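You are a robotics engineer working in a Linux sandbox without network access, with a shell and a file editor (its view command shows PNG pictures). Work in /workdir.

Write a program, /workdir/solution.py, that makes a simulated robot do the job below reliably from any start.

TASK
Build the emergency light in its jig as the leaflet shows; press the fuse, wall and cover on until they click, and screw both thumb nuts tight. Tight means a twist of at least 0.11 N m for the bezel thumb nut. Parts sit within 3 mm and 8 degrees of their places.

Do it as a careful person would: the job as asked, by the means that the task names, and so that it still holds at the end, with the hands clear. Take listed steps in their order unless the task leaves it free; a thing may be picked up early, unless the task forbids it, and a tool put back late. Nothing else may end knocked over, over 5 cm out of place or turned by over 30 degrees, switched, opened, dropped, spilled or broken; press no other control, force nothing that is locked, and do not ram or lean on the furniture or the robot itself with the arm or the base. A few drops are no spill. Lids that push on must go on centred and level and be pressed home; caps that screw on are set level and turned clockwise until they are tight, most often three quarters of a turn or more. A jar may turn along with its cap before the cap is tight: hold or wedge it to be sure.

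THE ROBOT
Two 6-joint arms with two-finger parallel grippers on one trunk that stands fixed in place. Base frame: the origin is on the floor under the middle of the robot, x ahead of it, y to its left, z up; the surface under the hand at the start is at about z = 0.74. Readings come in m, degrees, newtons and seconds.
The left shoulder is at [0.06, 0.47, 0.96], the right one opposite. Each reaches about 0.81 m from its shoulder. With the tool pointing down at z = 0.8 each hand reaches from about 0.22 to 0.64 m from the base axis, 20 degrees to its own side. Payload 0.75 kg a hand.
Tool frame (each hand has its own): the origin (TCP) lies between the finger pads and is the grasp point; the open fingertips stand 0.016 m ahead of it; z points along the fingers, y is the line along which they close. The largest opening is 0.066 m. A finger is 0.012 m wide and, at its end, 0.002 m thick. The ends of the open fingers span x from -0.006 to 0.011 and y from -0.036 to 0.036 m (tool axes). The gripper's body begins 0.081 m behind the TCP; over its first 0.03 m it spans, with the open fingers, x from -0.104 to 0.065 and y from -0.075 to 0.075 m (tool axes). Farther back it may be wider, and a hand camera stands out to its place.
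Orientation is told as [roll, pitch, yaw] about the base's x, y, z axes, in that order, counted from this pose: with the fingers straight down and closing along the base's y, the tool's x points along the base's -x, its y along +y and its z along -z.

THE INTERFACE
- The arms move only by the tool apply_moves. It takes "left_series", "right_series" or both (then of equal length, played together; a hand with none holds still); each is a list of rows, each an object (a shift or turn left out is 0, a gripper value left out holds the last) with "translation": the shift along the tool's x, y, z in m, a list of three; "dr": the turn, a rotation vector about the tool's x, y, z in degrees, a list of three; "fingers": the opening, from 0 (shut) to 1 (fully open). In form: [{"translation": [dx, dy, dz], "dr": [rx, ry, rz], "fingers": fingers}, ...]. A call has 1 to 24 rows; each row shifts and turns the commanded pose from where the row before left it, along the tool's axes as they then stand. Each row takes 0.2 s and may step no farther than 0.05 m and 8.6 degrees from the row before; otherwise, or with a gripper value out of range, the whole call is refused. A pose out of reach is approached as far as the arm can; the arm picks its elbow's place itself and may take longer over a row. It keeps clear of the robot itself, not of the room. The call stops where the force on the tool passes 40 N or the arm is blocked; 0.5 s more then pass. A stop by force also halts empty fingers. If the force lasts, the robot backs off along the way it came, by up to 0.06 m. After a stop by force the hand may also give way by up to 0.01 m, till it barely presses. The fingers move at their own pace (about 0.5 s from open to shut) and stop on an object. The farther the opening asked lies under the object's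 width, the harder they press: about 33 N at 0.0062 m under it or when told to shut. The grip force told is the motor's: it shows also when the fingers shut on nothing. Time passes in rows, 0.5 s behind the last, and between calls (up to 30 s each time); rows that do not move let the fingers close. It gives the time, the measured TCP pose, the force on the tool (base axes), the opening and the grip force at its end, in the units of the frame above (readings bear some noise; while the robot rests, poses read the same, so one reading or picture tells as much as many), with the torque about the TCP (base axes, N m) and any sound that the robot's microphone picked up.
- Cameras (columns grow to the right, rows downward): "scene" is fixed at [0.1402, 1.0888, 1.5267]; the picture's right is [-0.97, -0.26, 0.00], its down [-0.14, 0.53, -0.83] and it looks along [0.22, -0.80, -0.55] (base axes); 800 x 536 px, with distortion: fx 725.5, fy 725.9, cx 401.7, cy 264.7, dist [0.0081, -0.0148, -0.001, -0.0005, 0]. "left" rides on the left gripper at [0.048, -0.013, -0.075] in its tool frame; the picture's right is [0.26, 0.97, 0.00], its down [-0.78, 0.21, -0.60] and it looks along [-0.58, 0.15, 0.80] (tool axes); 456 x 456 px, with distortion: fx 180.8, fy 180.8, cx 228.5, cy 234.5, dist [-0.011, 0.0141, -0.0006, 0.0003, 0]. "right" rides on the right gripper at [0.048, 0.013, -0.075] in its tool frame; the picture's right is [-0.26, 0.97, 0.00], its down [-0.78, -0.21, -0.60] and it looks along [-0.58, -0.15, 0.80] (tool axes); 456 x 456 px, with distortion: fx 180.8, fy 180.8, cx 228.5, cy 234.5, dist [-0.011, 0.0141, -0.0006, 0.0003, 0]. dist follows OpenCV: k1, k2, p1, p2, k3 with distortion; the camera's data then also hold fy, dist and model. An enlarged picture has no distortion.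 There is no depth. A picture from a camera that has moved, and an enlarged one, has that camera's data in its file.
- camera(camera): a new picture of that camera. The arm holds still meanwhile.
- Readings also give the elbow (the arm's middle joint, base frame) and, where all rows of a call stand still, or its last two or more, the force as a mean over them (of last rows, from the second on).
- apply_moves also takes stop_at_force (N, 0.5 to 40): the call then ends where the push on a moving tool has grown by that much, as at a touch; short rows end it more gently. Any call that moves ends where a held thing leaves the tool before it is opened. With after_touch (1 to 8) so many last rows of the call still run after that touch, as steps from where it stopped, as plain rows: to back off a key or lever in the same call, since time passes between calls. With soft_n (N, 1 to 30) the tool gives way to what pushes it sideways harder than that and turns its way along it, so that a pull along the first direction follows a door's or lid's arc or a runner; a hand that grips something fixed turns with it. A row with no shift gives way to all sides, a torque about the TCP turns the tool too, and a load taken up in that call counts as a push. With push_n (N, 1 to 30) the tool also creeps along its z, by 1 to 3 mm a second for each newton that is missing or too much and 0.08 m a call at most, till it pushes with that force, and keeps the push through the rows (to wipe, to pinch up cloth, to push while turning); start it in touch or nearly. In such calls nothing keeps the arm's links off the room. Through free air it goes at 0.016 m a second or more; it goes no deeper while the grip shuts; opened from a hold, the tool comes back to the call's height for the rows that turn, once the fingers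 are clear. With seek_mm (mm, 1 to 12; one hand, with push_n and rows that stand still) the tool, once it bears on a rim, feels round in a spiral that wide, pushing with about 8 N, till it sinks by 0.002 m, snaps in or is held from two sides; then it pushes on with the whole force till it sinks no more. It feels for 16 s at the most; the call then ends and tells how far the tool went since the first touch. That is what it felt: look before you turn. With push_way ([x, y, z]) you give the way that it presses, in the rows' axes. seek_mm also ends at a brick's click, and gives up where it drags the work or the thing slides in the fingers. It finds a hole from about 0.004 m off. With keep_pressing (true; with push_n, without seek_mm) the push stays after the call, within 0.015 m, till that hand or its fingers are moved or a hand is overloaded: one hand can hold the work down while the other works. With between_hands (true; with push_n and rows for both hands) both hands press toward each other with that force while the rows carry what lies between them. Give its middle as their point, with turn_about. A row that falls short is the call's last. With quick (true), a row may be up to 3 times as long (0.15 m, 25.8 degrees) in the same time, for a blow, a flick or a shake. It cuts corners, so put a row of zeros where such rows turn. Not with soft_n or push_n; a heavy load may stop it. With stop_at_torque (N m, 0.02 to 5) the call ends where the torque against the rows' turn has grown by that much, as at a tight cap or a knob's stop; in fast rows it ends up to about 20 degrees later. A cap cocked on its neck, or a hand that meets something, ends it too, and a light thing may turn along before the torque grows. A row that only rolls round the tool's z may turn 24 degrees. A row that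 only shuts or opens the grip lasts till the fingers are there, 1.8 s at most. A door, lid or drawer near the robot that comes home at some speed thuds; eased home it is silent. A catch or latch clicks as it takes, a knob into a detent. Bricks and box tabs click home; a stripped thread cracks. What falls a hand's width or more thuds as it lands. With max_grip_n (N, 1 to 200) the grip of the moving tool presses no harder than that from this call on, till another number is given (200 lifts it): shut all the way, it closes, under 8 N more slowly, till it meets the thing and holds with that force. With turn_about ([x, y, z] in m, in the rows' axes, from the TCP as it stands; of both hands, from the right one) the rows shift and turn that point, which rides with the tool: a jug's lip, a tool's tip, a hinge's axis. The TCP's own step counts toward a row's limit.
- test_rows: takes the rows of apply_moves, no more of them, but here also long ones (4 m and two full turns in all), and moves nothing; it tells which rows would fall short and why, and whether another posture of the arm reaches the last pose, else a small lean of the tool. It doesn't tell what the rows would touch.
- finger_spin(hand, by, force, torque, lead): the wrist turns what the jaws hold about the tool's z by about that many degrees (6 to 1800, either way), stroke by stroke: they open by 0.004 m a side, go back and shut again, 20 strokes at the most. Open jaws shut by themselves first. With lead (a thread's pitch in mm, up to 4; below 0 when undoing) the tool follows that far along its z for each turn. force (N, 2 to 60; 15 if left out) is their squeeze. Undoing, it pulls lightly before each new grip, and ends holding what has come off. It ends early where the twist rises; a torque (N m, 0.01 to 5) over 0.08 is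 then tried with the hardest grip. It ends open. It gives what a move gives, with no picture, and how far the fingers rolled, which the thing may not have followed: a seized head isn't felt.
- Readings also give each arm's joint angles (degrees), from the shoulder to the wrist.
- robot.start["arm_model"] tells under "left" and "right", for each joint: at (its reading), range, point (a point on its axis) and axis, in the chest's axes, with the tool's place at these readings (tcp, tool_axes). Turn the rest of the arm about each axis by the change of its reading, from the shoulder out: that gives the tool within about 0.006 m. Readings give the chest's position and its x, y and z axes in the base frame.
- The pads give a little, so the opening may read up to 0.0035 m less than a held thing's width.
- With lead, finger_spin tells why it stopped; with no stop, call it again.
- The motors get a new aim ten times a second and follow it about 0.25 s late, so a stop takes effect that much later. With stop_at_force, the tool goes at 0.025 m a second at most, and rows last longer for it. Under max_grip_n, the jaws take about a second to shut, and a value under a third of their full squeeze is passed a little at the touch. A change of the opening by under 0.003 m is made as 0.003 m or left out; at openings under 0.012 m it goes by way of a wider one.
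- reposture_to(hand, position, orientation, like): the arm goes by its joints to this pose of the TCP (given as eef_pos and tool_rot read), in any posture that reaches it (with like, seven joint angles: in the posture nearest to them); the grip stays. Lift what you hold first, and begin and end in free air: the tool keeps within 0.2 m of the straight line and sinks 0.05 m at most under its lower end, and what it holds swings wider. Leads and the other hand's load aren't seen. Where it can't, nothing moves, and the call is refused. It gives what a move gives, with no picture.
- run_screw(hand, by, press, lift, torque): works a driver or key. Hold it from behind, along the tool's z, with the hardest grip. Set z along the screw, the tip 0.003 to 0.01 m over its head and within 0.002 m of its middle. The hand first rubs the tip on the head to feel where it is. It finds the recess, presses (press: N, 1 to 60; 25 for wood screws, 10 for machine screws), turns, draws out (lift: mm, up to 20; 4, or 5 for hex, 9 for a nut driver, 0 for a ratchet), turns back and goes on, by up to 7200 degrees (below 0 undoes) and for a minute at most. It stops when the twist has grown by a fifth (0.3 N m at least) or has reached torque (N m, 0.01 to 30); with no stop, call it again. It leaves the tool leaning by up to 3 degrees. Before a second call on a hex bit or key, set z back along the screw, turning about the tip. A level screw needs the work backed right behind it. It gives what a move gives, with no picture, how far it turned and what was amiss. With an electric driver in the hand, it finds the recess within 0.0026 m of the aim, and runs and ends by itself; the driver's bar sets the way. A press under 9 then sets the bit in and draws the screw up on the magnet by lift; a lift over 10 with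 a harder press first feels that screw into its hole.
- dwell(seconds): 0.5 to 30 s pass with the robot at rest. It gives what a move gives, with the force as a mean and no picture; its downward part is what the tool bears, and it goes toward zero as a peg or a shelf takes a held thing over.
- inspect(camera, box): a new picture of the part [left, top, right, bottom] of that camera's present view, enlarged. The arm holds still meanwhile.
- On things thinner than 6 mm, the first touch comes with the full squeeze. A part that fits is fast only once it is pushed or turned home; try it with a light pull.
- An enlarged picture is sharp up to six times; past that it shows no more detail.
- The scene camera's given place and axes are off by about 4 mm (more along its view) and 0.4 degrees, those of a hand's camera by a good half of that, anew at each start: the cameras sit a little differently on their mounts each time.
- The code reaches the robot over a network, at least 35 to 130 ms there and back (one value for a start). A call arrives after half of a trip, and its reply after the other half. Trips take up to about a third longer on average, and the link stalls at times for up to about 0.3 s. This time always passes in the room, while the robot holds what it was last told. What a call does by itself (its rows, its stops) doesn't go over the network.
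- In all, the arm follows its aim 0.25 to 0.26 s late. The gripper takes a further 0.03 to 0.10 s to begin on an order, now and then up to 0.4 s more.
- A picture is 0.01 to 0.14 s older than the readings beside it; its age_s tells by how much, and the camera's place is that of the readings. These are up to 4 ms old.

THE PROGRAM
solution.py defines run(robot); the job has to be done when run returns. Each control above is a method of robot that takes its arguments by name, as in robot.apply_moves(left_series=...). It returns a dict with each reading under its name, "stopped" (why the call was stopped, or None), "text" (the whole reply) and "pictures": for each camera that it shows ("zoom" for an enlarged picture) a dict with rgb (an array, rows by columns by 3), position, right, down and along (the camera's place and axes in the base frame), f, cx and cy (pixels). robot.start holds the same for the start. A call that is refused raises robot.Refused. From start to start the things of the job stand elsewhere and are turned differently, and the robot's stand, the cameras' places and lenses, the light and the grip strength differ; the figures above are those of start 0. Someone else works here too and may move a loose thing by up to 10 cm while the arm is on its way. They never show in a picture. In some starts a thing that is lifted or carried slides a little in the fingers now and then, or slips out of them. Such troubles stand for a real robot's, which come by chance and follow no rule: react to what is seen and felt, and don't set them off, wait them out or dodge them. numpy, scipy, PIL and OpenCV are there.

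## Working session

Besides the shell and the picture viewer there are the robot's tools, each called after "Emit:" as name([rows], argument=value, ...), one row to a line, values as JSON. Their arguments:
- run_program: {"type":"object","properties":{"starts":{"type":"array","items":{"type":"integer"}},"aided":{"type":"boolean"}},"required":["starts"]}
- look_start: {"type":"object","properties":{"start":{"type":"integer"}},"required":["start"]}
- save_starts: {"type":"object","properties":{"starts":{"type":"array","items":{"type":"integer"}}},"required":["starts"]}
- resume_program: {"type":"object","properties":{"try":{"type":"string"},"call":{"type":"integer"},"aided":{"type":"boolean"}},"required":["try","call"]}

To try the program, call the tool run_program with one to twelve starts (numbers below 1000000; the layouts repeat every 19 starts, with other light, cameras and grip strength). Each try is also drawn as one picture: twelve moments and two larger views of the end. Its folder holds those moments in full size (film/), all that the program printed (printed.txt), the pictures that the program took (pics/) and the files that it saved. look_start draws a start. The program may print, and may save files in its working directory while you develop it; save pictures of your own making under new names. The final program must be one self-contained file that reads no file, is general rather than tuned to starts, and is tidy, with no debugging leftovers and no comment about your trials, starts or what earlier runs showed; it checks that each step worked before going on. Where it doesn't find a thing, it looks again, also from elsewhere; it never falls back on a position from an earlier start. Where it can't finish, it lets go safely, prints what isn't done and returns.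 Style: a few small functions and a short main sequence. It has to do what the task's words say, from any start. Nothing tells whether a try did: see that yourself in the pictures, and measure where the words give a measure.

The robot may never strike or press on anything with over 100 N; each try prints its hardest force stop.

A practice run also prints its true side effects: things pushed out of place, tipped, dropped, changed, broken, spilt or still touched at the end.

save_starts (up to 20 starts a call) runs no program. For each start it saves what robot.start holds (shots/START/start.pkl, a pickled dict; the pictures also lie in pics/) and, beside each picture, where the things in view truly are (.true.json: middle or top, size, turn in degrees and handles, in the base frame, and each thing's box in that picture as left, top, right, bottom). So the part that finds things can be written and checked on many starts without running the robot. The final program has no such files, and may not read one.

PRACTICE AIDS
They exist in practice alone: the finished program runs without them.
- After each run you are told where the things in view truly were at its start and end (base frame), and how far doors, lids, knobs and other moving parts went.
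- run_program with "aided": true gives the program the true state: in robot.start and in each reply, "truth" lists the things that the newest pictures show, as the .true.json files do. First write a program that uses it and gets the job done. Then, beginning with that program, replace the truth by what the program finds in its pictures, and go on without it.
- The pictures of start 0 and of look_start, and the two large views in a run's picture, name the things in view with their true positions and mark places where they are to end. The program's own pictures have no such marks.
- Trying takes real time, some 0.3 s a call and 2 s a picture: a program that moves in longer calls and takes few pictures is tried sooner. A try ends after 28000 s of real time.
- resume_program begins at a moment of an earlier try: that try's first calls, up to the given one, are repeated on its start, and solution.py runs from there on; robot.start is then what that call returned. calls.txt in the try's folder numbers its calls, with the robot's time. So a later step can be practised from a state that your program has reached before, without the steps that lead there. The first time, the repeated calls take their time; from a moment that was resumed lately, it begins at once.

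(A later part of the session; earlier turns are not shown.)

```bash
cd /workdir && cat src/e_arm.py src/g_plan.py
```

```text
class Mishap(Exception):
    """Something did not go as planned."""


def camera_pose(picture):
    axes = Rotation.from_matrix(np.c_[picture['right'], picture['down'], picture['along']]).as_matrix()
    return pose(*np.multiply(picture['position'], 1000), rot=axes)


def eased(count):
    pace = np.r_[0.5, np.ones(max(count - 3, 0)), 0.5, 0.15]
    return np.cumsum(pace) / pace.sum()


class Arm:
    """One arm: where its hand truly is, and moves that allow for the friction in its joints."""

    def __init__(self, robot, side):
        self.robot, self.side, self.lens = robot, side, robot.start['pictures'][side]
        self.chain = Chain(robot.start['arm_model'][side], robot.start['chest position'])
        self.offsets, self.sightings, self.finger_fits, self.held = np.zeros(6), [], [], None
        self.note(robot.start)
        self.mount = self.told_mount = inv(self.chain.forward(self.q)[0]) @ camera_pose(self.lens)
        self.lose_aim()

    def note(self, reply):
        turn = Rotation.from_euler('xyz', reply[self.side + '_tool_rot'], degrees=True).as_matrix() @ DOWN
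        read = pose(*np.multiply(reply[self.side + '_eef_pos'], 1000), rot=turn)
        self.q = self.chain.inverse(read, np.array(reply[self.side + '_joint angles'])[self.chain.used])
        self.gap, self.reply = 1000 * reply[self.side + '_finger_gap'], reply

    @property
    def tcp(self):
        return self.chain.forward(self.q + self.offsets)[0]

    def lose_aim(self):
        """After a stop or a push, the commanded pose is known only roughly."""
        self.aim, self.slack, self.adrift = self.q.copy(), np.zeros(6), True

    def regain_aim(self):
        """Commands the present pose outright; for free air."""
        if self.adrift:
            T = self.chain.forward(self.q)[0]
            turn = Rotation.from_matrix(T[:3, :3] @ DOWN).as_euler('xyz', degrees=True)
            self.aim, self.slack, self.adrift = self.q.copy(), np.zeros(6), False
            self.note(self.robot.reposture_to(hand=self.side, position=(T[:3, 3] / 1000).tolist(), orientation=turn.tolist(),
                                              like=list(self.reply[self.side + '_joint angles'])))

    def play(self):
        """How far each joint's aim runs ahead before the joint follows; the shoulder's grows with its load."""
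        reach = norm((moved(self.tcp, [0, 0, -WRIST / 2]) - self.chain.shoulder)[:2])
        return 0.85 * np.array([0.1, 0.15 + reach / 700, 0.3, 0.1, 0.12, 0.05])

    def send(self, rows, **options):
        self.note(self.robot.apply_moves(**{self.side + '_series': rows}, **options))
        if self.reply['stopped'] or 'out of reach' in self.reply['text'] or 'push_n' in options:
            log('reply', self.reply['text'][:900])  #DEV
            self.lose_aim()
        return self.reply

    def follow(self, path, opening=None):
        """Runs through the given true joint angles, one to a row."""
        play, sag, last, aims = self.play(), self.aim - self.q - self.slack, self.q, [self.aim]
        for q in np.array(path) - self.offsets:
            moving = abs(q - last) > 0.02
            self.slack, last = np.where(moving, play * np.sign(q - last), self.slack), np.where(moving, q, last)
            aim = last + sag + self.slack
            step = untwist(inv(self.chain.forward(aims[-1])[0]) @ self.chain.forward(aim)[0])
            aims += list(np.linspace(aims[-1], aim, 2 + int(max(norm(step[:3]) / 48, norm(step[3:]) / 8.3)))[1:])
        poses, self.aim = [self.chain.forward(q)[0] for q in aims], aims[-1]
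        steps = [untwist(inv(A) @ B) for A, B in zip(poses, poses[1:])]
        rows = [{'translation': (v[:3] / 1000).tolist(), 'dr': v[3:].tolist()} for v in steps]
        if opening is not None:
            rows[0]['fingers'] = min(opening / 66, 1.)
        for first in range(0, len(rows), 24):
            reply = self.send(rows[first:first + 24])
            if reply['stopped'] or 'out of reach' in reply['text']:
                raise Mishap(f"the {self.side} arm stopped: {reply['stopped'] or 'out of reach'}")

    def line(self, goal, pace=22., opening=None):
        """Moves the tool straight, by pace millimetres a row."""
        start, path = self.tcp, [self.q + self.offsets]
        way = gap_between(start, goal)
        for t in eased(2 + int(np.ceil(max(norm(way[:3]) / pace, norm(way[3:]) / 5)))):
            T = pose(*(start[:3, 3] + t * way[:3]), rot=twist(t * way)[:3, :3] @ start[:3, :3])
            path.append(self.chain.inverse(self.chain.within_reach(T), path[-1]))
        self.follow(path[1:], opening)

    def swing(self, goal, opening=None):
        """Moves each joint evenly to its angle for the goal."""
        ends = np.array([self.q + self.offsets, self.chain.posture(goal)])
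        poses = [self.chain.forward(q)[0] for q in np.linspace(*ends, 11)]
        steps = np.array([gap_between(A, B) for A, B in zip(poses, poses[1:])])
        rows = 10 * max(norm(steps[:, :3], axis=1).max() / 45, norm(steps[:, 3:], axis=1).max() / 7.8)
        legs = 1 + int(rows / 21)
        stops = np.linspace(*ends, legs + 1)
        for a, b in zip(stops, stops[1:]):
            self.follow([a + t * (b - a) for t in eased(3 + int(rows / legs))], opening)

    def settle(self, goal, tip, within=0.4, tries=4):
        """Brings the point tip (tool axes) exactly to its place, sparing the stickiest joints a turn back."""
        weights = 1 / np.array([0.2, 0.2, 1, 0.5, 0.5, 0.5])
        for _ in range(tries):
            T, J = self.chain.forward(self.q + self.offsets)
            miss = gap_between(T @ pose(*tip), goal @ pose(*tip))
            log('   settle', miss)  #DEV
            if norm(miss[:2]) < within and abs(miss[2]) < 1.5 and norm(miss[3:]) < 1:
                return
            J = np.r_[T[:3, :3] @ (J[:3] + np.radians(np.cross(J[3:].T, tip)).T), T[:3, :3] @ J[3:]] * weights[:, None]
            step = np.linalg.solve(J, miss * weights)
            stuck = (step * self.slack <= 0) & (abs(step) < [0, 0.5, 0.3, 0, 0, 0])
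            step = np.linalg.lstsq(J * ~stuck, miss * weights, rcond=None)[0]
            self.follow([self.q + self.offsets + t * step for t in (0.8, 1)])

    def grip(self, opening, **options):
        return self.send([{'fingers': min(opening / 66, 1.)}], **options)

    def zoom(self, box):
        picture = self.robot.inspect(camera=self.side, box=[int(v) for v in box])['pictures']['zoom']
        self.q = self.chain.inverse(camera_pose(picture) @ inv(self.told_mount), self.q)
        return View(picture, self.tcp @ self.mount, finger_shape(self.gap).at(inv(self.mount)))

    def look(self, points, margin=8.):
        """An enlarged view of the points and the margin around them."""
        P = moved(inv(self.tcp @ self.mount), points)
        depth = np.maximum(P[:, 2:], 30)
        uv = P[:, :2] / depth * self.lens['f'] + (self.lens['cx'], self.lens['cy'])
        low, high = (uv - margin * self.lens['f'] / depth).min(0), (uv + margin * self.lens['f'] / depth).max(0)
        size = np.clip((high - low).max(), 76, 260)
        corner = np.clip((low + high - size) / 2, 0, 455 - size)
        return self.zoom(np.r_[corner, corner + size])

    def viewpoint(self, point, distance, turn=0., lean=0.):
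        """A tool pose from which the camera has the point in the clear part of its view."""
        bearing = self.chain.bearing(point)
        for tip in range(0, 70, 2):
            R = pose(yaw=bearing) @ twist([0, 0, 0, 0, -tip, 0]) @ tool(0, 0, 0, turn, lean)
            T = pose(*(point - moved(R, self.told_mount[:3, 3] + (0, 0, distance)))) @ R
            if self.chain.stretch(T) < REACH - 20:
                break
        return T


# ---------------------------------------------------------------- choosing arm and grasp

Grasp = namedtuple('Grasp', 'tool width lean')
Move = namedtuple('Move', 'cost arm grasp ends')
NO_MOVE = Move(np.inf, None, None, ())


def opening_for(grasp):
    return max(grasp.width + 8, 13)


def grasps(thing):
    """The tool poses (part's axes) that hold the part and keep it off the gripper's body and camera."""
    for x, y, z, turn, width in thing.kind.holds:
        for flip in (0,) if thing.kind.period == ROUND else (0, 180):
            for lean in range(-30, 51, 5):
                G = tool(x, y, z + 5 * np.sin(np.radians(abs(lean))), turn + flip, lean) @ inv(PINCH)
                P = moved(inv(G), thing.corners)
                if P[:, 2].min() > -76 and norm(P - (48, 0, -75), axis=1).min() > 24:
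                    yield Grasp(G, width, lean)


def strain(arm, T, opening, rise, relief):
    """How awkward it is for the arm to come down to T from that much higher."""
    stretch = max(arm.chain.stretch(T), arm.chain.stretch(raised(T, rise)))
    if stretch > REACH:
        return np.inf
    fingers, back = (relief.margin(moved(T, points)) for points in hand_points(opening))
    if not fingers or back < 4:
        return np.inf
    q = arm.chain.posture(T)
    spare = min(abs(q[:, None] - arm.chain.limits)[[0, 1, 3, 4, 5]].min(), q[4] - 10, 110 - abs(q[3]))
    if spare < 10 or (q < arm.chain.limits[:, 0]).any() or (q > arm.chain.limits[:, 1]).any():
        return np.inf
    return max(stretch - 565, 0) / 15 + 5 / fingers ** 1.5 + 3 * (back < 8) + (q[5] / 130) ** 2


def extended(moves, thing, T, rise, relief, only_best=False):
    """The moves, cheapest first, each with one more end: the part at T or turned so that it looks the same."""
    found = [NO_MOVE]
    for move in moves:
        if move.cost >= (min(m.cost for m in found) if only_best else np.inf):
            break
        ends = [T @ pose(yaw=turn) for turn in range(0, 360, thing.kind.period)]
        costs = [strain(move.arm, end @ move.grasp.tool, opening_for(move.grasp), rise, relief) for end in ends]
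        found.append(move._replace(cost=move.cost + min(costs), ends=move.ends + (ends[np.argmin(costs)],)))
    return sorted(found, key=lambda move: move.cost)


def free_places(bench, thing):
    """Bare places between the arms where the part could be put down, those nearest to both first."""
    views = bench.survey(bench.arms[0], [(350, 70)]) + bench.survey(bench.arms[1], [(350, -70)])
    room = Survey([view for view, _, _ in views]).room()
    low, high = thing.corners.min(0), thing.corners.max(0)
    foot = np.mgrid[low[0]:high[0]:9j, low[1]:high[1]:5j, 0:1].reshape(3, -1).T
    shoulders = np.array([arm.chain.shoulder[:2] for arm in bench.arms])
    for x, y in sorted(np.mgrid[280:480:12, -200:201:12].reshape(2, -1).T, key=lambda p: norm(p - shoulders, axis=1).max()):
        for yaw in range(0, thing.kind.period, 30):
            P = moved(pose(x, y, 0, yaw), foot)
            if P[:, 0].min() > 275 and room[tuple((P[:, :2] - BENCH[0]).astype(int).T[::-1])].min() > 12:
                yield pose(x, y, TABLE + 2, yaw)


def plan(bench, thing, seat, rise):
    """The next move of a part: straight to its seat, or to a place where the other arm takes it over."""
    relief = Relief(bench.known(thing))
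    moves = sorted((Move(((grasp.lean - 10) / 20) ** 2, arm, grasp, ()) for arm in bench.arms for grasp in grasps(thing)),
                   key=lambda move: move.cost)
    seating = extended(moves, thing, seat, rise + 10, relief)
    direct = extended(seating, thing, thing.pose, 20, relief, True)[0]
    best, price = direct._replace(ends=direct.ends[::-1]), direct.cost - 10
    if price > seating[0].cost:
        fetching = extended(moves, thing, thing.pose, 20, relief)
        for place in islice(free_places(bench, thing), 0, 240, 5):
            first, second = (extended(leg, thing, place, 20, relief, True)[0] for leg in (fetching, seating))
            if first.cost + second.cost < price:
                best, price = first, first.cost + second.cost
    if best.arm is None:
        raise Mishap(f'no arm can bring the {thing.name} to its place')
    log('PLAN', thing.name, best.arm.side, 'cost %.1f' % best.cost, 'direct %.1f' % direct.cost, 'lean', best.grasp.lean,  #DEV
        'grasp', (best.grasp.tool @ PINCH)[:3, 3], round(yaw_of(best.grasp.tool @ pose(rot=DOWN))), 'to', best.ends[1][:3, 3], round(yaw_of(best.ends[1])),  #DEV
        'stretch', [round(best.arm.chain.stretch(e @ best.grasp.tool)) for e in best.ends],  #DEV
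        'room', [[relief.margin(moved(e @ best.grasp.tool, p)) for p in hand_points(opening_for(best.grasp))] for e in best.ends])  #DEV
    return best
```

```bash
cd /workdir && cat src/f_bench.py src/h_work.py
```

```text
# ---------------------------------------------------------------- what stands where

TRAY = TABLE + 4
LOOK_NOISE = spread(0.4, 0.15)
MARGINS = (8, 4, 2, 1)


class Thing:
    """A part or fixture: its pose with the doubt in it and, while it is held, its pose in the tool's axes."""

    def __init__(self, name):
        self.name, self.kind = name, KINDS[name.split()[-1]]
        self.shape, self.corners = self.kind.shape, self.kind.shape.corners()
        self.pose = self.cov = self.in_hand = self.level = None
        self.built = name == 'jig'

    def lies_at(self, T, level=None, doubt=1.5):
        """Notes that it stands upright near T, on the given level or on an unknown one."""
        self.pose, self.level = pose(*T[:2, 3], level or T[2, 3], yaw_of(T)), level
        self.cov = spread([doubt, doubt, 0.3 if level else 2], [0.2, 0.2, doubt * 50 / max(20, self.corners[:, 0].max())])

    def points(self):
        return moved(self.pose, self.corners)

    def observe(self, view, others, doubt=LOOK_NOISE, needed=0.4):
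        """Corrects the pose by a view; tells how well the shape was met."""
        seen = fit(view, self.shape, self.pose, self.cov + doubt, others)
        record(self.name, view, self.shape, self.pose, seen, others)  #DEV
        if seen.match >= needed:
            self.pose, self.cov = seen.pose, inv(inv(self.cov + doubt) + seen.weight)
        return seen.match


class Relief:
    """The height of some things over the bench, grown by each of the margins."""

    def __init__(self, things):
        top = np.full(np.ptp(BENCH, axis=0).astype(int)[::-1], TABLE - 3, np.float32)
        faces = [face for thing in things for face in
                 (moved(thing.pose, thing.shape.tris) if len(thing.shape.tris) else [thing.points()])]
        for face in sorted(faces, key=lambda face: face[:, 2].max()):
            outline = cv2.convexHull((4 * (face[:, :2] - BENCH[0])).astype(np.int32))
            cv2.fillConvexPoly(top, outline, float(face[:, 2].max()), cv2.LINE_8, 2)
        self.grown = {m: cv2.dilate(top, cv2.getStructuringElement(cv2.MORPH_ELLIPSE, (2 * m + 1,) * 2)) for m in MARGINS}

    def headroom(self, points, margin):
        """How far the points could sink before one comes down on something within the margin."""
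        top = self.grown[margin]
        i, j = np.clip((points[:, :2] - BENCH[0]).round().astype(int), 0, np.array(top.shape[::-1]) - 1).T
        return (points[:, 2] - top[j, i]).min()

    def margin(self, points):
        return next((m for m in MARGINS if self.headroom(points, m) > m / 2), 0)


class Bench:
    """Both arms, and all that they have found."""

    def __init__(self, robot):
        self.arms = [Arm(robot, 'left'), Arm(robot, 'right')]
        self.things = {name: Thing(name) for name in ['jig', 'leaflet', 'nests'] + [step.part for step in STEPS]}
        self.jig_place = None

    def known(self, *but):
        return [thing for thing in self.things.values() if thing.pose is not None and thing not in but]

    def around(self, *things):
        """The shapes that may hide the given things."""
        near = [t for t in self.known(*things) if norm((t.pose - things[0].pose)[:2, 3]) < 170 and t.name != 'leaflet']
        return sum((t.shape.at(t.pose).hiding_only() for t in near), NOTHING)

    def travel(self, arm, goal, opening=None):
        """Takes the hand up, across and down to the goal, clear of all things, after the other hand has made way."""
        for other in self.arms:
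            if other is not arm and norm((other.tcp - parking(other))[:3, 3]) > 60:
                self.cross(other, parking(other))
        self.cross(arm, goal, opening)

    def cross(self, arm, goal, opening=None):
        relief, start = Relief(self.known(arm.held)), arm.tcp
        points = np.vstack(hand_points(max(arm.gap, opening or 0)))
        if arm.held:
            points = np.r_[points, moved(arm.held.in_hand, arm.held.corners)]
        floor = TABLE + (30 if len(self.known()) > 3 else 130)
        for height in np.arange(min(start[2, 3], goal[2, 3]), 1200, 15):
            ends = [arm.chain.within_reach(raised(T, max(height - T[2, 3], 0))) for T in (start, goal)]
            path = np.linspace(arm.chain.inverse(ends[0], arm.q + arm.offsets), arm.chain.posture(ends[1]), 25)
            swept = np.vstack([moved(arm.chain.forward(q)[0], points) for q in path])
            if relief.headroom(swept, 8) > 22 and swept[:, 2].min() > floor:
                break
        if ends[0][2, 3] > start[2, 3] + 2:
            arm.line(ends[0], 30)
        arm.regain_aim()
        arm.swing(ends[1], opening)
        if ends[1][2, 3] > goal[2, 3] + 2:
            arm.line(goal, 30)

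    def view_of(self, arm, point, distance, turn=0., lean=0.):
        self.travel(arm, arm.viewpoint(np.array(point, float), distance, turn, lean), 66)

    def survey(self, arm, spots):
        """Views of the bench around the spots, each with the joint angles that it was taken at."""
        views = []
        for x, y in spots:
            self.view_of(arm, (x, y, TRAY), 290, -0.8 * arm.chain.bearing((x, y)))
            for box in ([48, 10, 238, 200], [218, 10, 408, 200]):
                views.append((arm.zoom(box), arm, arm.q))
        return views


def parking(arm):
    return tool(300, np.sign(arm.chain.shoulder[1]) * 420, 980)


# ---------------------------------------------------------------- finding things

def best_views(views, T, count=2):
    """The views that have the pose T nearest to their middle."""
    def offside(view):
        return abs(view.pixels(moved(inv(view.camera) @ T, [0, 0, 10])) - view.size / 2).max()
    return sorted((view for view in views if offside(view) < 225), key=offside)[:count]


def locate(bench, survey, thing, yaws=None, needed=0.42):
    """Finds a thing in the survey, and takes its edges out of it."""
    def trial(score, T):
        thing.lies_at(T, doubt=2.5)
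        matches = [thing.observe(view, bench.around(thing), spread(1, 0.3)) for view in best_views(survey.views, T)]
        return max(matches, default=0), score, thing.pose, thing.cov

    found = survey.search(thing.shape, yaws or (0, 1 if thing.kind.period == ROUND else thing.kind.period), 3)
    trials = [trial(score, T) for score, T in found]
    log('locate', thing.name, [(round(float(m), 2), round(float(s), 2), *T[:3, 3].round().tolist()) for m, s, T, _ in trials])  #DEV
    match, _, thing.pose, thing.cov = max(trials, key=lambda t: t[0] + t[1])
    if match < needed:
        thing.pose = None
    else:
        survey.erase(thing.points())
    return thing.pose is not None


def sight(arm, q, view, thing, doubt, others=NOTHING):
    """Fits a thing in a view and keeps that for the calibration."""
    seen = fit(view, thing.shape, thing.pose, doubt, others)
    record('sight ' + thing.name, view, thing.shape, thing.pose, seen, others)  #DEV
    if seen.match > 0.42 and seen.points > 60:
        arm.sightings.append((q, thing, seen._replace(pose=inv(view.camera) @ seen.pose)))


def find_jig(bench, arm, spots):
    """The jig's pose as the arm sees it before its readings are corrected."""
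    jig = bench.things['jig']
    for x, y in spots:
        bench.view_of(arm, (x, y, TRAY), 330)
        view = arm.zoom([88, 0, 368, 280])
        fits = [fit(view, jig.shape, T @ pose(yaw=turn), spread([5, 5, 12], 4))
                for _, T in Survey([view]).search(jig.shape, (0, 180), 2) for turn in (0, 180)]
        log('jig', [round(float(f.match), 2) for f in fits])  #DEV
        seen = max(fits, key=lambda f: f.match)
        if seen.match > 0.52:
            arm.sightings.append((arm.q, jig, seen._replace(pose=inv(view.camera) @ seen.pose)))
            return seen.pose
    raise Mishap('the jig is not to be seen')


def learn_arms(bench):
    """Finds the jig, and from several views of it and of the fingers the errors in each arm's readings."""
    jig = bench.things['jig']
    spots = [(x, y) for y in (-30, -170, 110) for x in (490, 390, 590)]
    for count, arm in enumerate(bench.arms, 1):
        jig.lies_at(find_jig(bench, arm, spots), TABLE)
        for opening in (16, 66):
            arm.grip(opening)
            view = arm.zoom([128, 130, 328, 330])
            view.camera, view.fingers = np.eye(4), NOTHING
            arm.finger_fits.append(fit(view, finger_shape(arm.gap), inv(arm.told_mount), spread(2.5, 0.3)))
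        for distance, turn, lean in [(260, 0, 0), (300, 0, -10), (220, -70, 0), (170, 0, 30), (200, 70, 0), (200, 130, 0)]:
            calibrate(bench.arms[:count])
            bench.view_of(arm, jig.pose[:3, 3] + (0, 0, 12), distance, turn, lean)
            view = arm.look(jig.points(), 20)
            sight(arm, arm.q, view, jig, spread(4, 1.5))
        calibrate(bench.arms[:count])
        spots.insert(0, jig.pose[:2, 3])


def find_kit(bench, survey):
    """Finds the tray of small parts by the pattern that they stand in."""
    things = {name: bench.things[name] for name in KIT}
    pattern = sum((things[name].shape.at(pose(x, y)) for name, (x, y, _) in KIT.items()), NOTHING)
    T = survey.search(pattern, (0, 360), 1)[0][1]
    fits = [fit(view, pattern, T, spread([3, 3, 2], [0.4, 0.4, 1.5])) for view in best_views(survey.views, T, 3)]
    seen = max(fits, key=lambda f: f.match * min(f.points, 500))
    log('kit', [(round(float(f.match), 2), f.points) for f in fits], seen.pose[:3, 3], yaw_of(seen.pose))  #DEV
    if seen.match > 0.3:
        bench.things['nests'].lies_at(seen.pose, TRAY)
        for name, (x, y, _) in KIT.items():
            things[name].lies_at(bench.things['nests'].pose @ pose(x, y), TRAY)
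            survey.erase(things[name].points())


def find_leaflet(bench, views):
    """Finds the leaflet, which stands behind the jig, by its lower edge."""
    leaflet, jig = bench.things['leaflet'], bench.things['jig'].pose
    behind = Survey(views, jig[:2, 3] + np.array([[-100, -450], [400, 450]]))
    found = behind.search(leaflet.shape, (yaw_of(jig) - 21, yaw_of(jig) + 21), 12)
    log('leaflet', [(round(float(s), 2), *(inv(jig) @ T)[:2, 3].round().tolist(), round(yaw_of(T))) for s, T in found])  #DEV
    leaflet.lies_at(next((T for _, T in found if 130 < (inv(jig) @ T)[1, 3] < 280), jig @ pose(0, 150)), TABLE)


def take_stock(bench):
    """Looks the bench over for all the parts."""
    shots = []
    for arm, (inner, outer) in zip(bench.arms[::-1], [(-130, -360), (100, 310)]):
        shots += bench.survey(arm, [(620, inner), (470, inner), (320, inner), (320, outer), (470, outer), (620, outer)])
    checkpoint('shots', bench, shots)  #DEV
    sort_out(bench, shots)


def sort_out(bench, shots):
    things, views = bench.things, [view for view, _, _ in shots]
    survey = Survey(views)
    survey.erase(things['jig'].points())
    for name in ('chassis', 'wall', 'cover'):
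        locate(bench, survey, things[name])
    find_kit(bench, survey)
    for thing in bench.known(things['jig'], things['nests']):
        thing.level = TRAY
        for view, arm, q in shots:
            if best_views([view], thing.pose):
                sight(arm, q, view, thing, spread(2, [0.3, 0.3, 1]), bench.around(thing))
    calibrate(bench.arms)
    bench.jig_place = things['jig'].pose
    for view, arm, q in shots:
        view.camera = arm.chain.forward(q + arm.offsets)[0] @ arm.mount
    find_leaflet(bench, views)
    survey = Survey(views)
    for thing in bench.known():
        thing.lies_at(thing.pose, thing.level)
        survey.erase(thing.points())
    for name in ('sink', 'bezel', 'left cup', 'right cup', 'left led', 'right led', 'lens'):
        locate(bench, survey, things[name])


# ---------------------------------------------------------------- picking up and putting down

FRAME = ('jig', 'chassis', 'wall', 'cover', 'sink')
FIRM_HOLD = spread([0.5, 0.25, 0.5], [0.7, 1, 0.7])
LOOSE_HOLD = spread([3, 0.5, 4], [2, 6, 2])


def look_at(bench, arm, thing, doubt=0.):
    """Looks whether a thing lies where it is thought to, and notes just where."""
    view = arm.look(thing.points(), 8 + 2 * doubt)
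    return thing.observe(view, bench.around(thing), LOOK_NOISE + spread([doubt, doubt, 0], [0, 0, doubt])) >= 0.4


def look_at_work(bench, arm, points):
    """A view of the points, by which the jig with all that is built in it is put right for this arm's posture."""
    view, jig = arm.look(points, 12), bench.things['jig']
    built = [thing for thing in bench.known() if thing.built]
    shape = sum(((t.shape if t.name in FRAME else t.shape.hiding_only()).at(inv(jig.pose) @ t.pose) for t in built), NOTHING)
    held = arm.held.shape.at(arm.tcp @ arm.held.in_hand) if arm.held else NOTHING
    seen = fit(view, shape, bench.jig_place, carried(spread(0.8, 0.2), inv(jig.pose) @ pose(*np.mean(points, 0))), held)
    record('work', view, shape, bench.jig_place, seen, held)  #DEV
    if seen.match > 0.3:
        shift = seen.pose @ inv(jig.pose)
        for thing in built:
            thing.pose = shift @ thing.pose
    return view


def look_at_held(bench, arm, view):
    """Corrects where the part sits in the fingers, be it where it was or slid a little."""
    thing = arm.held
    thing.pose, frame = arm.tcp @ thing.in_hand, inv(thing.in_hand) @ PINCH
    fits = [fit(view, thing.shape, thing.pose, carried(cov, frame), bench.around(thing)) for cov in (FIRM_HOLD, LOOSE_HOLD)]
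    seen = fits[int(fits[1].match > fits[0].match + 0.06)]
    record('held ' + thing.name, view, thing.shape, thing.pose, seen, bench.around(thing))  #DEV
    log('   held', [round(float(f.match), 2) for f in fits], untwist(inv(thing.pose) @ fits[1].pose))  #DEV
    if seen.match > 0.3:
        thing.pose, thing.in_hand = seen.pose, inv(arm.tcp) @ seen.pose


def pick(bench, thing, move):
    arm, grasp, tip = move.arm, move.grasp, PINCH[:3, 3]
    thing.pose = move.ends[0]
    depth = thing.corners[:, 2].max() - (grasp.tool @ PINCH)[2, 3]

    def hold(height=0.):
        return raised(thing.pose @ grasp.tool, height)

    bench.travel(arm, hold(depth + 40), 66)
    if not look_at(bench, arm, thing, 3):
        raise Mishap(f'the {thing.name} is not where it was')
    arm.line(hold(min(depth, 20) + 8), opening=opening_for(grasp))
    look_at(bench, arm, thing)
    arm.settle(hold(min(depth, 20) + 6), tip, 1, 2)
    arm.line(hold(1), 10)
    arm.settle(hold(), tip, 0.8, 2)
    look_at(bench, arm, thing)
    slip = untwist(inv(arm.tcp @ PINCH) @ hold() @ PINCH)
    arm.grip(0)
    log('  gripped', thing.name, 'gap %.1f' % arm.gap, 'width', grasp.width, 'slip', slip, arm.reply[arm.side + '_grip_force'])  #DEV
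    if not -4.5 < arm.gap - grasp.width < 2.5:
        raise Mishap(f'the fingers missed the {thing.name}')
    thing.in_hand = PINCH @ twist(slip * [1, 0, 1, 0, 1, 0]) @ inv(grasp.tool @ PINCH)
    arm.held, thing.built = thing, False


def let_go(arm, grasp):
    thing, arm.held = arm.held, None
    thing.pose = arm.tcp @ thing.in_hand
    arm.grip(opening_for(grasp))
    arm.line(raised(arm.tcp, 35))


def insert(bench, arm, step, turn):
    """Brings the held part down into its seat; where it lands on a rim, it is lifted and aimed anew."""
    thing = arm.held

    def seat(height=0.):
        return raised(bench.things[step.base].pose @ step.seat @ turn, height)

    def goal(height):
        return seat(height) @ inv(thing.in_hand)

    def look():
        points = np.r_[moved(arm.tcp @ thing.in_hand, thing.corners), moved(seat(step.entry), thing.corners * [1, 1, 0])]
        look_at_held(bench, arm, look_at_work(bench, arm, points))

    bench.travel(arm, goal(step.drop + 22))
    for attempt in range(3):
        look()
        if step.drop > step.entry + 5:
            arm.line(goal(step.drop + 6))
            arm.settle(goal(step.drop + 4), thing.in_hand[:3, 3], 0.8, 2)
        arm.line(goal(step.entry + 6), 10)
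        look()
        arm.settle(goal(step.entry + 3), thing.in_hand[:3, 3])
        arm.line(goal(-4), 4)
        short = untwist(inv(seat()) @ arm.tcp @ thing.in_hand)
        log('  INSERT', thing.name, short, arm.reply[arm.side + '_ft_force'])  #DEV
        look()  #DEV
        if short[2] < max(step.entry - 2, 2):
            return
        arm.line(goal(step.entry + 16))
    raise Mishap(f'the {thing.name} does not go in')


def fit_part(bench, step):
    thing = bench.things[step.part]
    seat = bench.things[step.base].pose @ step.seat
    move = plan(bench, thing, seat, step.drop)
    pick(bench, thing, move)
    checkpoint('held ' + step.part, bench)  #DEV
    insert(bench, move.arm, step, inv(seat) @ move.ends[1])
    let_go(move.arm, move.grasp)
    view = look_at_work(bench, move.arm, thing.points())
    thing.pose, thing.cov = bench.things[step.base].pose @ step.seat @ inv(seat) @ move.ends[1], spread([.4, .4, 1], 0.5)
    thing.observe(view, bench.around(thing))
    thing.built = True
```

```bash
cd /workdir && cat dev/harness.py dev/lib2.py dev/exp3.py dev/exp4.py dev/mk.sh
```

```text
# ================================================================ DEV HARNESS
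import pickle, time, signal, traceback, sys, os, json
np.set_printoptions(precision=2, suppress=True, linewidth=220)
LOG = open('log.txt', 'a')
SPY = None
RECORDS = []


def log(*a):
    print('[%d %.0f]' % (SPY.n, SPY.clock) if SPY else '', *a, file=LOG, flush=True)


def record(name, view, shape, before, seen, others):
    if name.startswith('sight') and not os.environ.get('ALLREC'):
        return
    d = untwist(inv(before) @ seen.pose)
    k = len(RECORDS)
    RECORDS.append(name)
    log('  fit#%d %s m=%.2f n=%d d=%s' % (k, name, seen.match, seen.points, d))
    os.makedirs('fits', exist_ok=True)
    to = inv(view.camera)
    P, _ = edge_points(view, shape, to @ seen.pose, others.at(to))
    with open('fits/%04d.pkl' % k, 'wb') as f:
        pickle.dump(dict(name=name, n=SPY.n if SPY else 0, jpg=cv2.imencode('.jpg', view.rgb, [1, 93])[1], f=view.f, centre=view.centre,
                         camera=view.camera, before=before, pose=seen.pose, match=seen.match,
                         uv=view.pixels(moved(to @ seen.pose, P)).astype(np.float32), gap=getattr(view, 'gap', None),
                         mount=getattr(view, 'mount', None), scene=getattr(view, 'scene', None)), f)


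def checkpoint(tag, bench, shots=None):
    arms = [dict({k: v for k, v in vars(a).items() if k not in ('robot', 'chain', 'sightings', 'finger_fits', 'held', 'reply', 'lens')},
                 held=a.held and a.held.name, chain=vars(a.chain), lens={k: v for k, v in a.lens.items() if k != 'rgb'},
                 reply={k: v for k, v in a.reply.items() if k != 'pictures'},
                 sightings=[(q, t.name, tuple(s)) for q, t, s in a.sightings], finger_fits=[tuple(s) for s in a.finger_fits]) for a in bench.arms]
    things = {n: {k: v for k, v in vars(t).items() if k not in ('kind', 'shape', 'corners')} for n, t in bench.things.items()}
    sh = [(dict(rgb=v.rgb, f=v.f, cx=v.centre[0], cy=v.centre[1]), v.camera, vars(v.fingers), bench.arms.index(a), q) for v, a, q in shots or []]
    things['$'] = {k: v for k, v in vars(bench).items() if k not in ('arms', 'things')}
    pickle.dump((arms, things, sh, SPY.n, dict(SPY.truth)), open('ck_%s.pkl' % tag.replace(' ', '_'), 'wb'))
    log('CHECKPOINT', tag, 'call', SPY.n)


def restore(path, robot):
    arms, things, sh, n, truth = pickle.load(open(path, 'rb'))
    b = Bench.__new__(Bench)
    b.things, b.arms = {}, []
    vars(b).update(things.pop('$', {}))
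    for name, d in things.items():
        b.things[name] = Thing(name)
        vars(b.things[name]).update(d)
    for d in arms:
        a = Arm.__new__(Arm)
        vars(a).update(d)
        a.robot, a.held, a.chain = robot, d['held'] and b.things[d['held']], Chain.__new__(Chain)
        vars(a.chain).update(d['chain'])
        a.sightings, a.finger_fits = [(q, b.things[t], Fit(*s)) for q, t, s in d['sightings']], [Fit(*s) for s in d['finger_fits']]
        b.arms.append(a)
    if robot:
        robot.n, robot.truth = n, truth
    return b, [(View(p, c, Shape(**f)), b.arms[i], q) for p, c, f, i, q in sh], truth


class Timeout(BaseException):
    pass


def _alarm(*a):
    raise Timeout()


class Spy:
    def __init__(s, robot):
        s.r, s.n, s.start, s.Refused, s.t0, s.truth, s.clock, s.last = robot, 0, robot.start, robot.Refused, time.time(), {}, 0, robot.start
        s.see(robot.start)

    def see(s, r):
        for t in r.get('truth') or []:
            s.truth[(t['name'], tuple(t['centre']))] = dict(t, call=s.n)

    def __getattr__(s, name):
        if name.startswith('__'):
        f = getattr(s.r, name)

        def call(**k):
            if time.time() - s.t0 > LIMIT:
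                raise Timeout()
            s.n += 1
            r = f(**k)
            s.clock = r.get('clock', s.clock)
            s.last = r
            s.see(r)
            extra = [l for l in r['text'].split('\n') if not l.startswith(('clock', 'left_', 'right_', 'chest', 'left joints', 'right joints', 'truth'))]
            if extra and name != 'inspect':
                log('TEXT', name, extra)
            return r
        return call


_run = globals().get('run')


def run(robot):
    global SPY
    signal.signal(signal.SIGALRM, _alarm)
    signal.alarm(LIMIT + 60)
    SPY = spy = Spy(robot)
    try:
        dev_run(spy)
    except Timeout:
        print('WATCHDOG')
        traceback.print_exc(file=LOG)
    except Exception:
        traceback.print_exc(file=LOG)
        print(traceback.format_exc()[-400:])
    signal.alarm(0)
    LOG.flush()
    print('END calls', spy.n, 'clock', spy.clock, 'real', round(time.time() - spy.t0), 'cpu', round(time.process_time()))
import os,glob
os.makedirs('/tmp/w',exist_ok=True);os.chdir('/tmp/w')
for f in sorted(glob.glob('/workdir/src/*.py')): exec(compile(open(f).read(),f,'exec'))
exec(open('/workdir/dev/harness.py').read())
exec('\n'.join(open('/workdir/dev/lib.py').read().split('\n')[2:]))
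QUIET=False
def log(*a):
    if not QUIET: print(*a)
def record(*a): pass
def checkpoint(*a): pass
def fitpic(run,k,size=300,gamma=.7,dots=True):
    d=pickle.load(open(glob.glob(f'/workdir/runs/{run}/fits/%04d.pkl'%k)[0],'rb'));im=(255*(cv2.imdecode(d['jpg'],1)/255.)**gamma).astype(np.uint8)
    s=size/456;im=cv2.resize(im,(size,size),interpolation=cv2.INTER_AREA if s<1 else cv2.INTER_CUBIC)
    if dots:
        for u in (d['uv']+.5)*s-.5: cv2.circle(im,(int(u[0]*16),int(u[1]*16)),9,(255,0,255),-1,cv2.LINE_AA,4)
    cv2.putText(im,'%d %s %.2f'%(k,d['name'],d['match']),(3,12),0,.42,(255,255,0));return im
LIMIT=600
def dev_run(robot):
    bench=Bench(robot)
    learn_arms(bench)
    take_stock(bench)
    checkpoint('stock',bench)
    for t in bench.things.values(): log(t.name, None if t.pose is None else (t.pose[:3,3],round(yaw_of(t.pose))))
LIMIT=800
def dev_run(robot):
    bench,shots,_=restore('/workdir/runs/008_start0/ck_shots.pkl',robot)
    sort_out(bench,shots)
    for step in STEPS[:7]:
        checkpoint(step.part,bench)
        fit_part(bench,step)
#!/bin/bash
# mk.sh experiment.py : builds a dev solution.py
cd /workdir; cat src/*.py dev/harness.py $1 > solution.py; python -c "import ast;ast.parse(open('solution.py').read())"
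```

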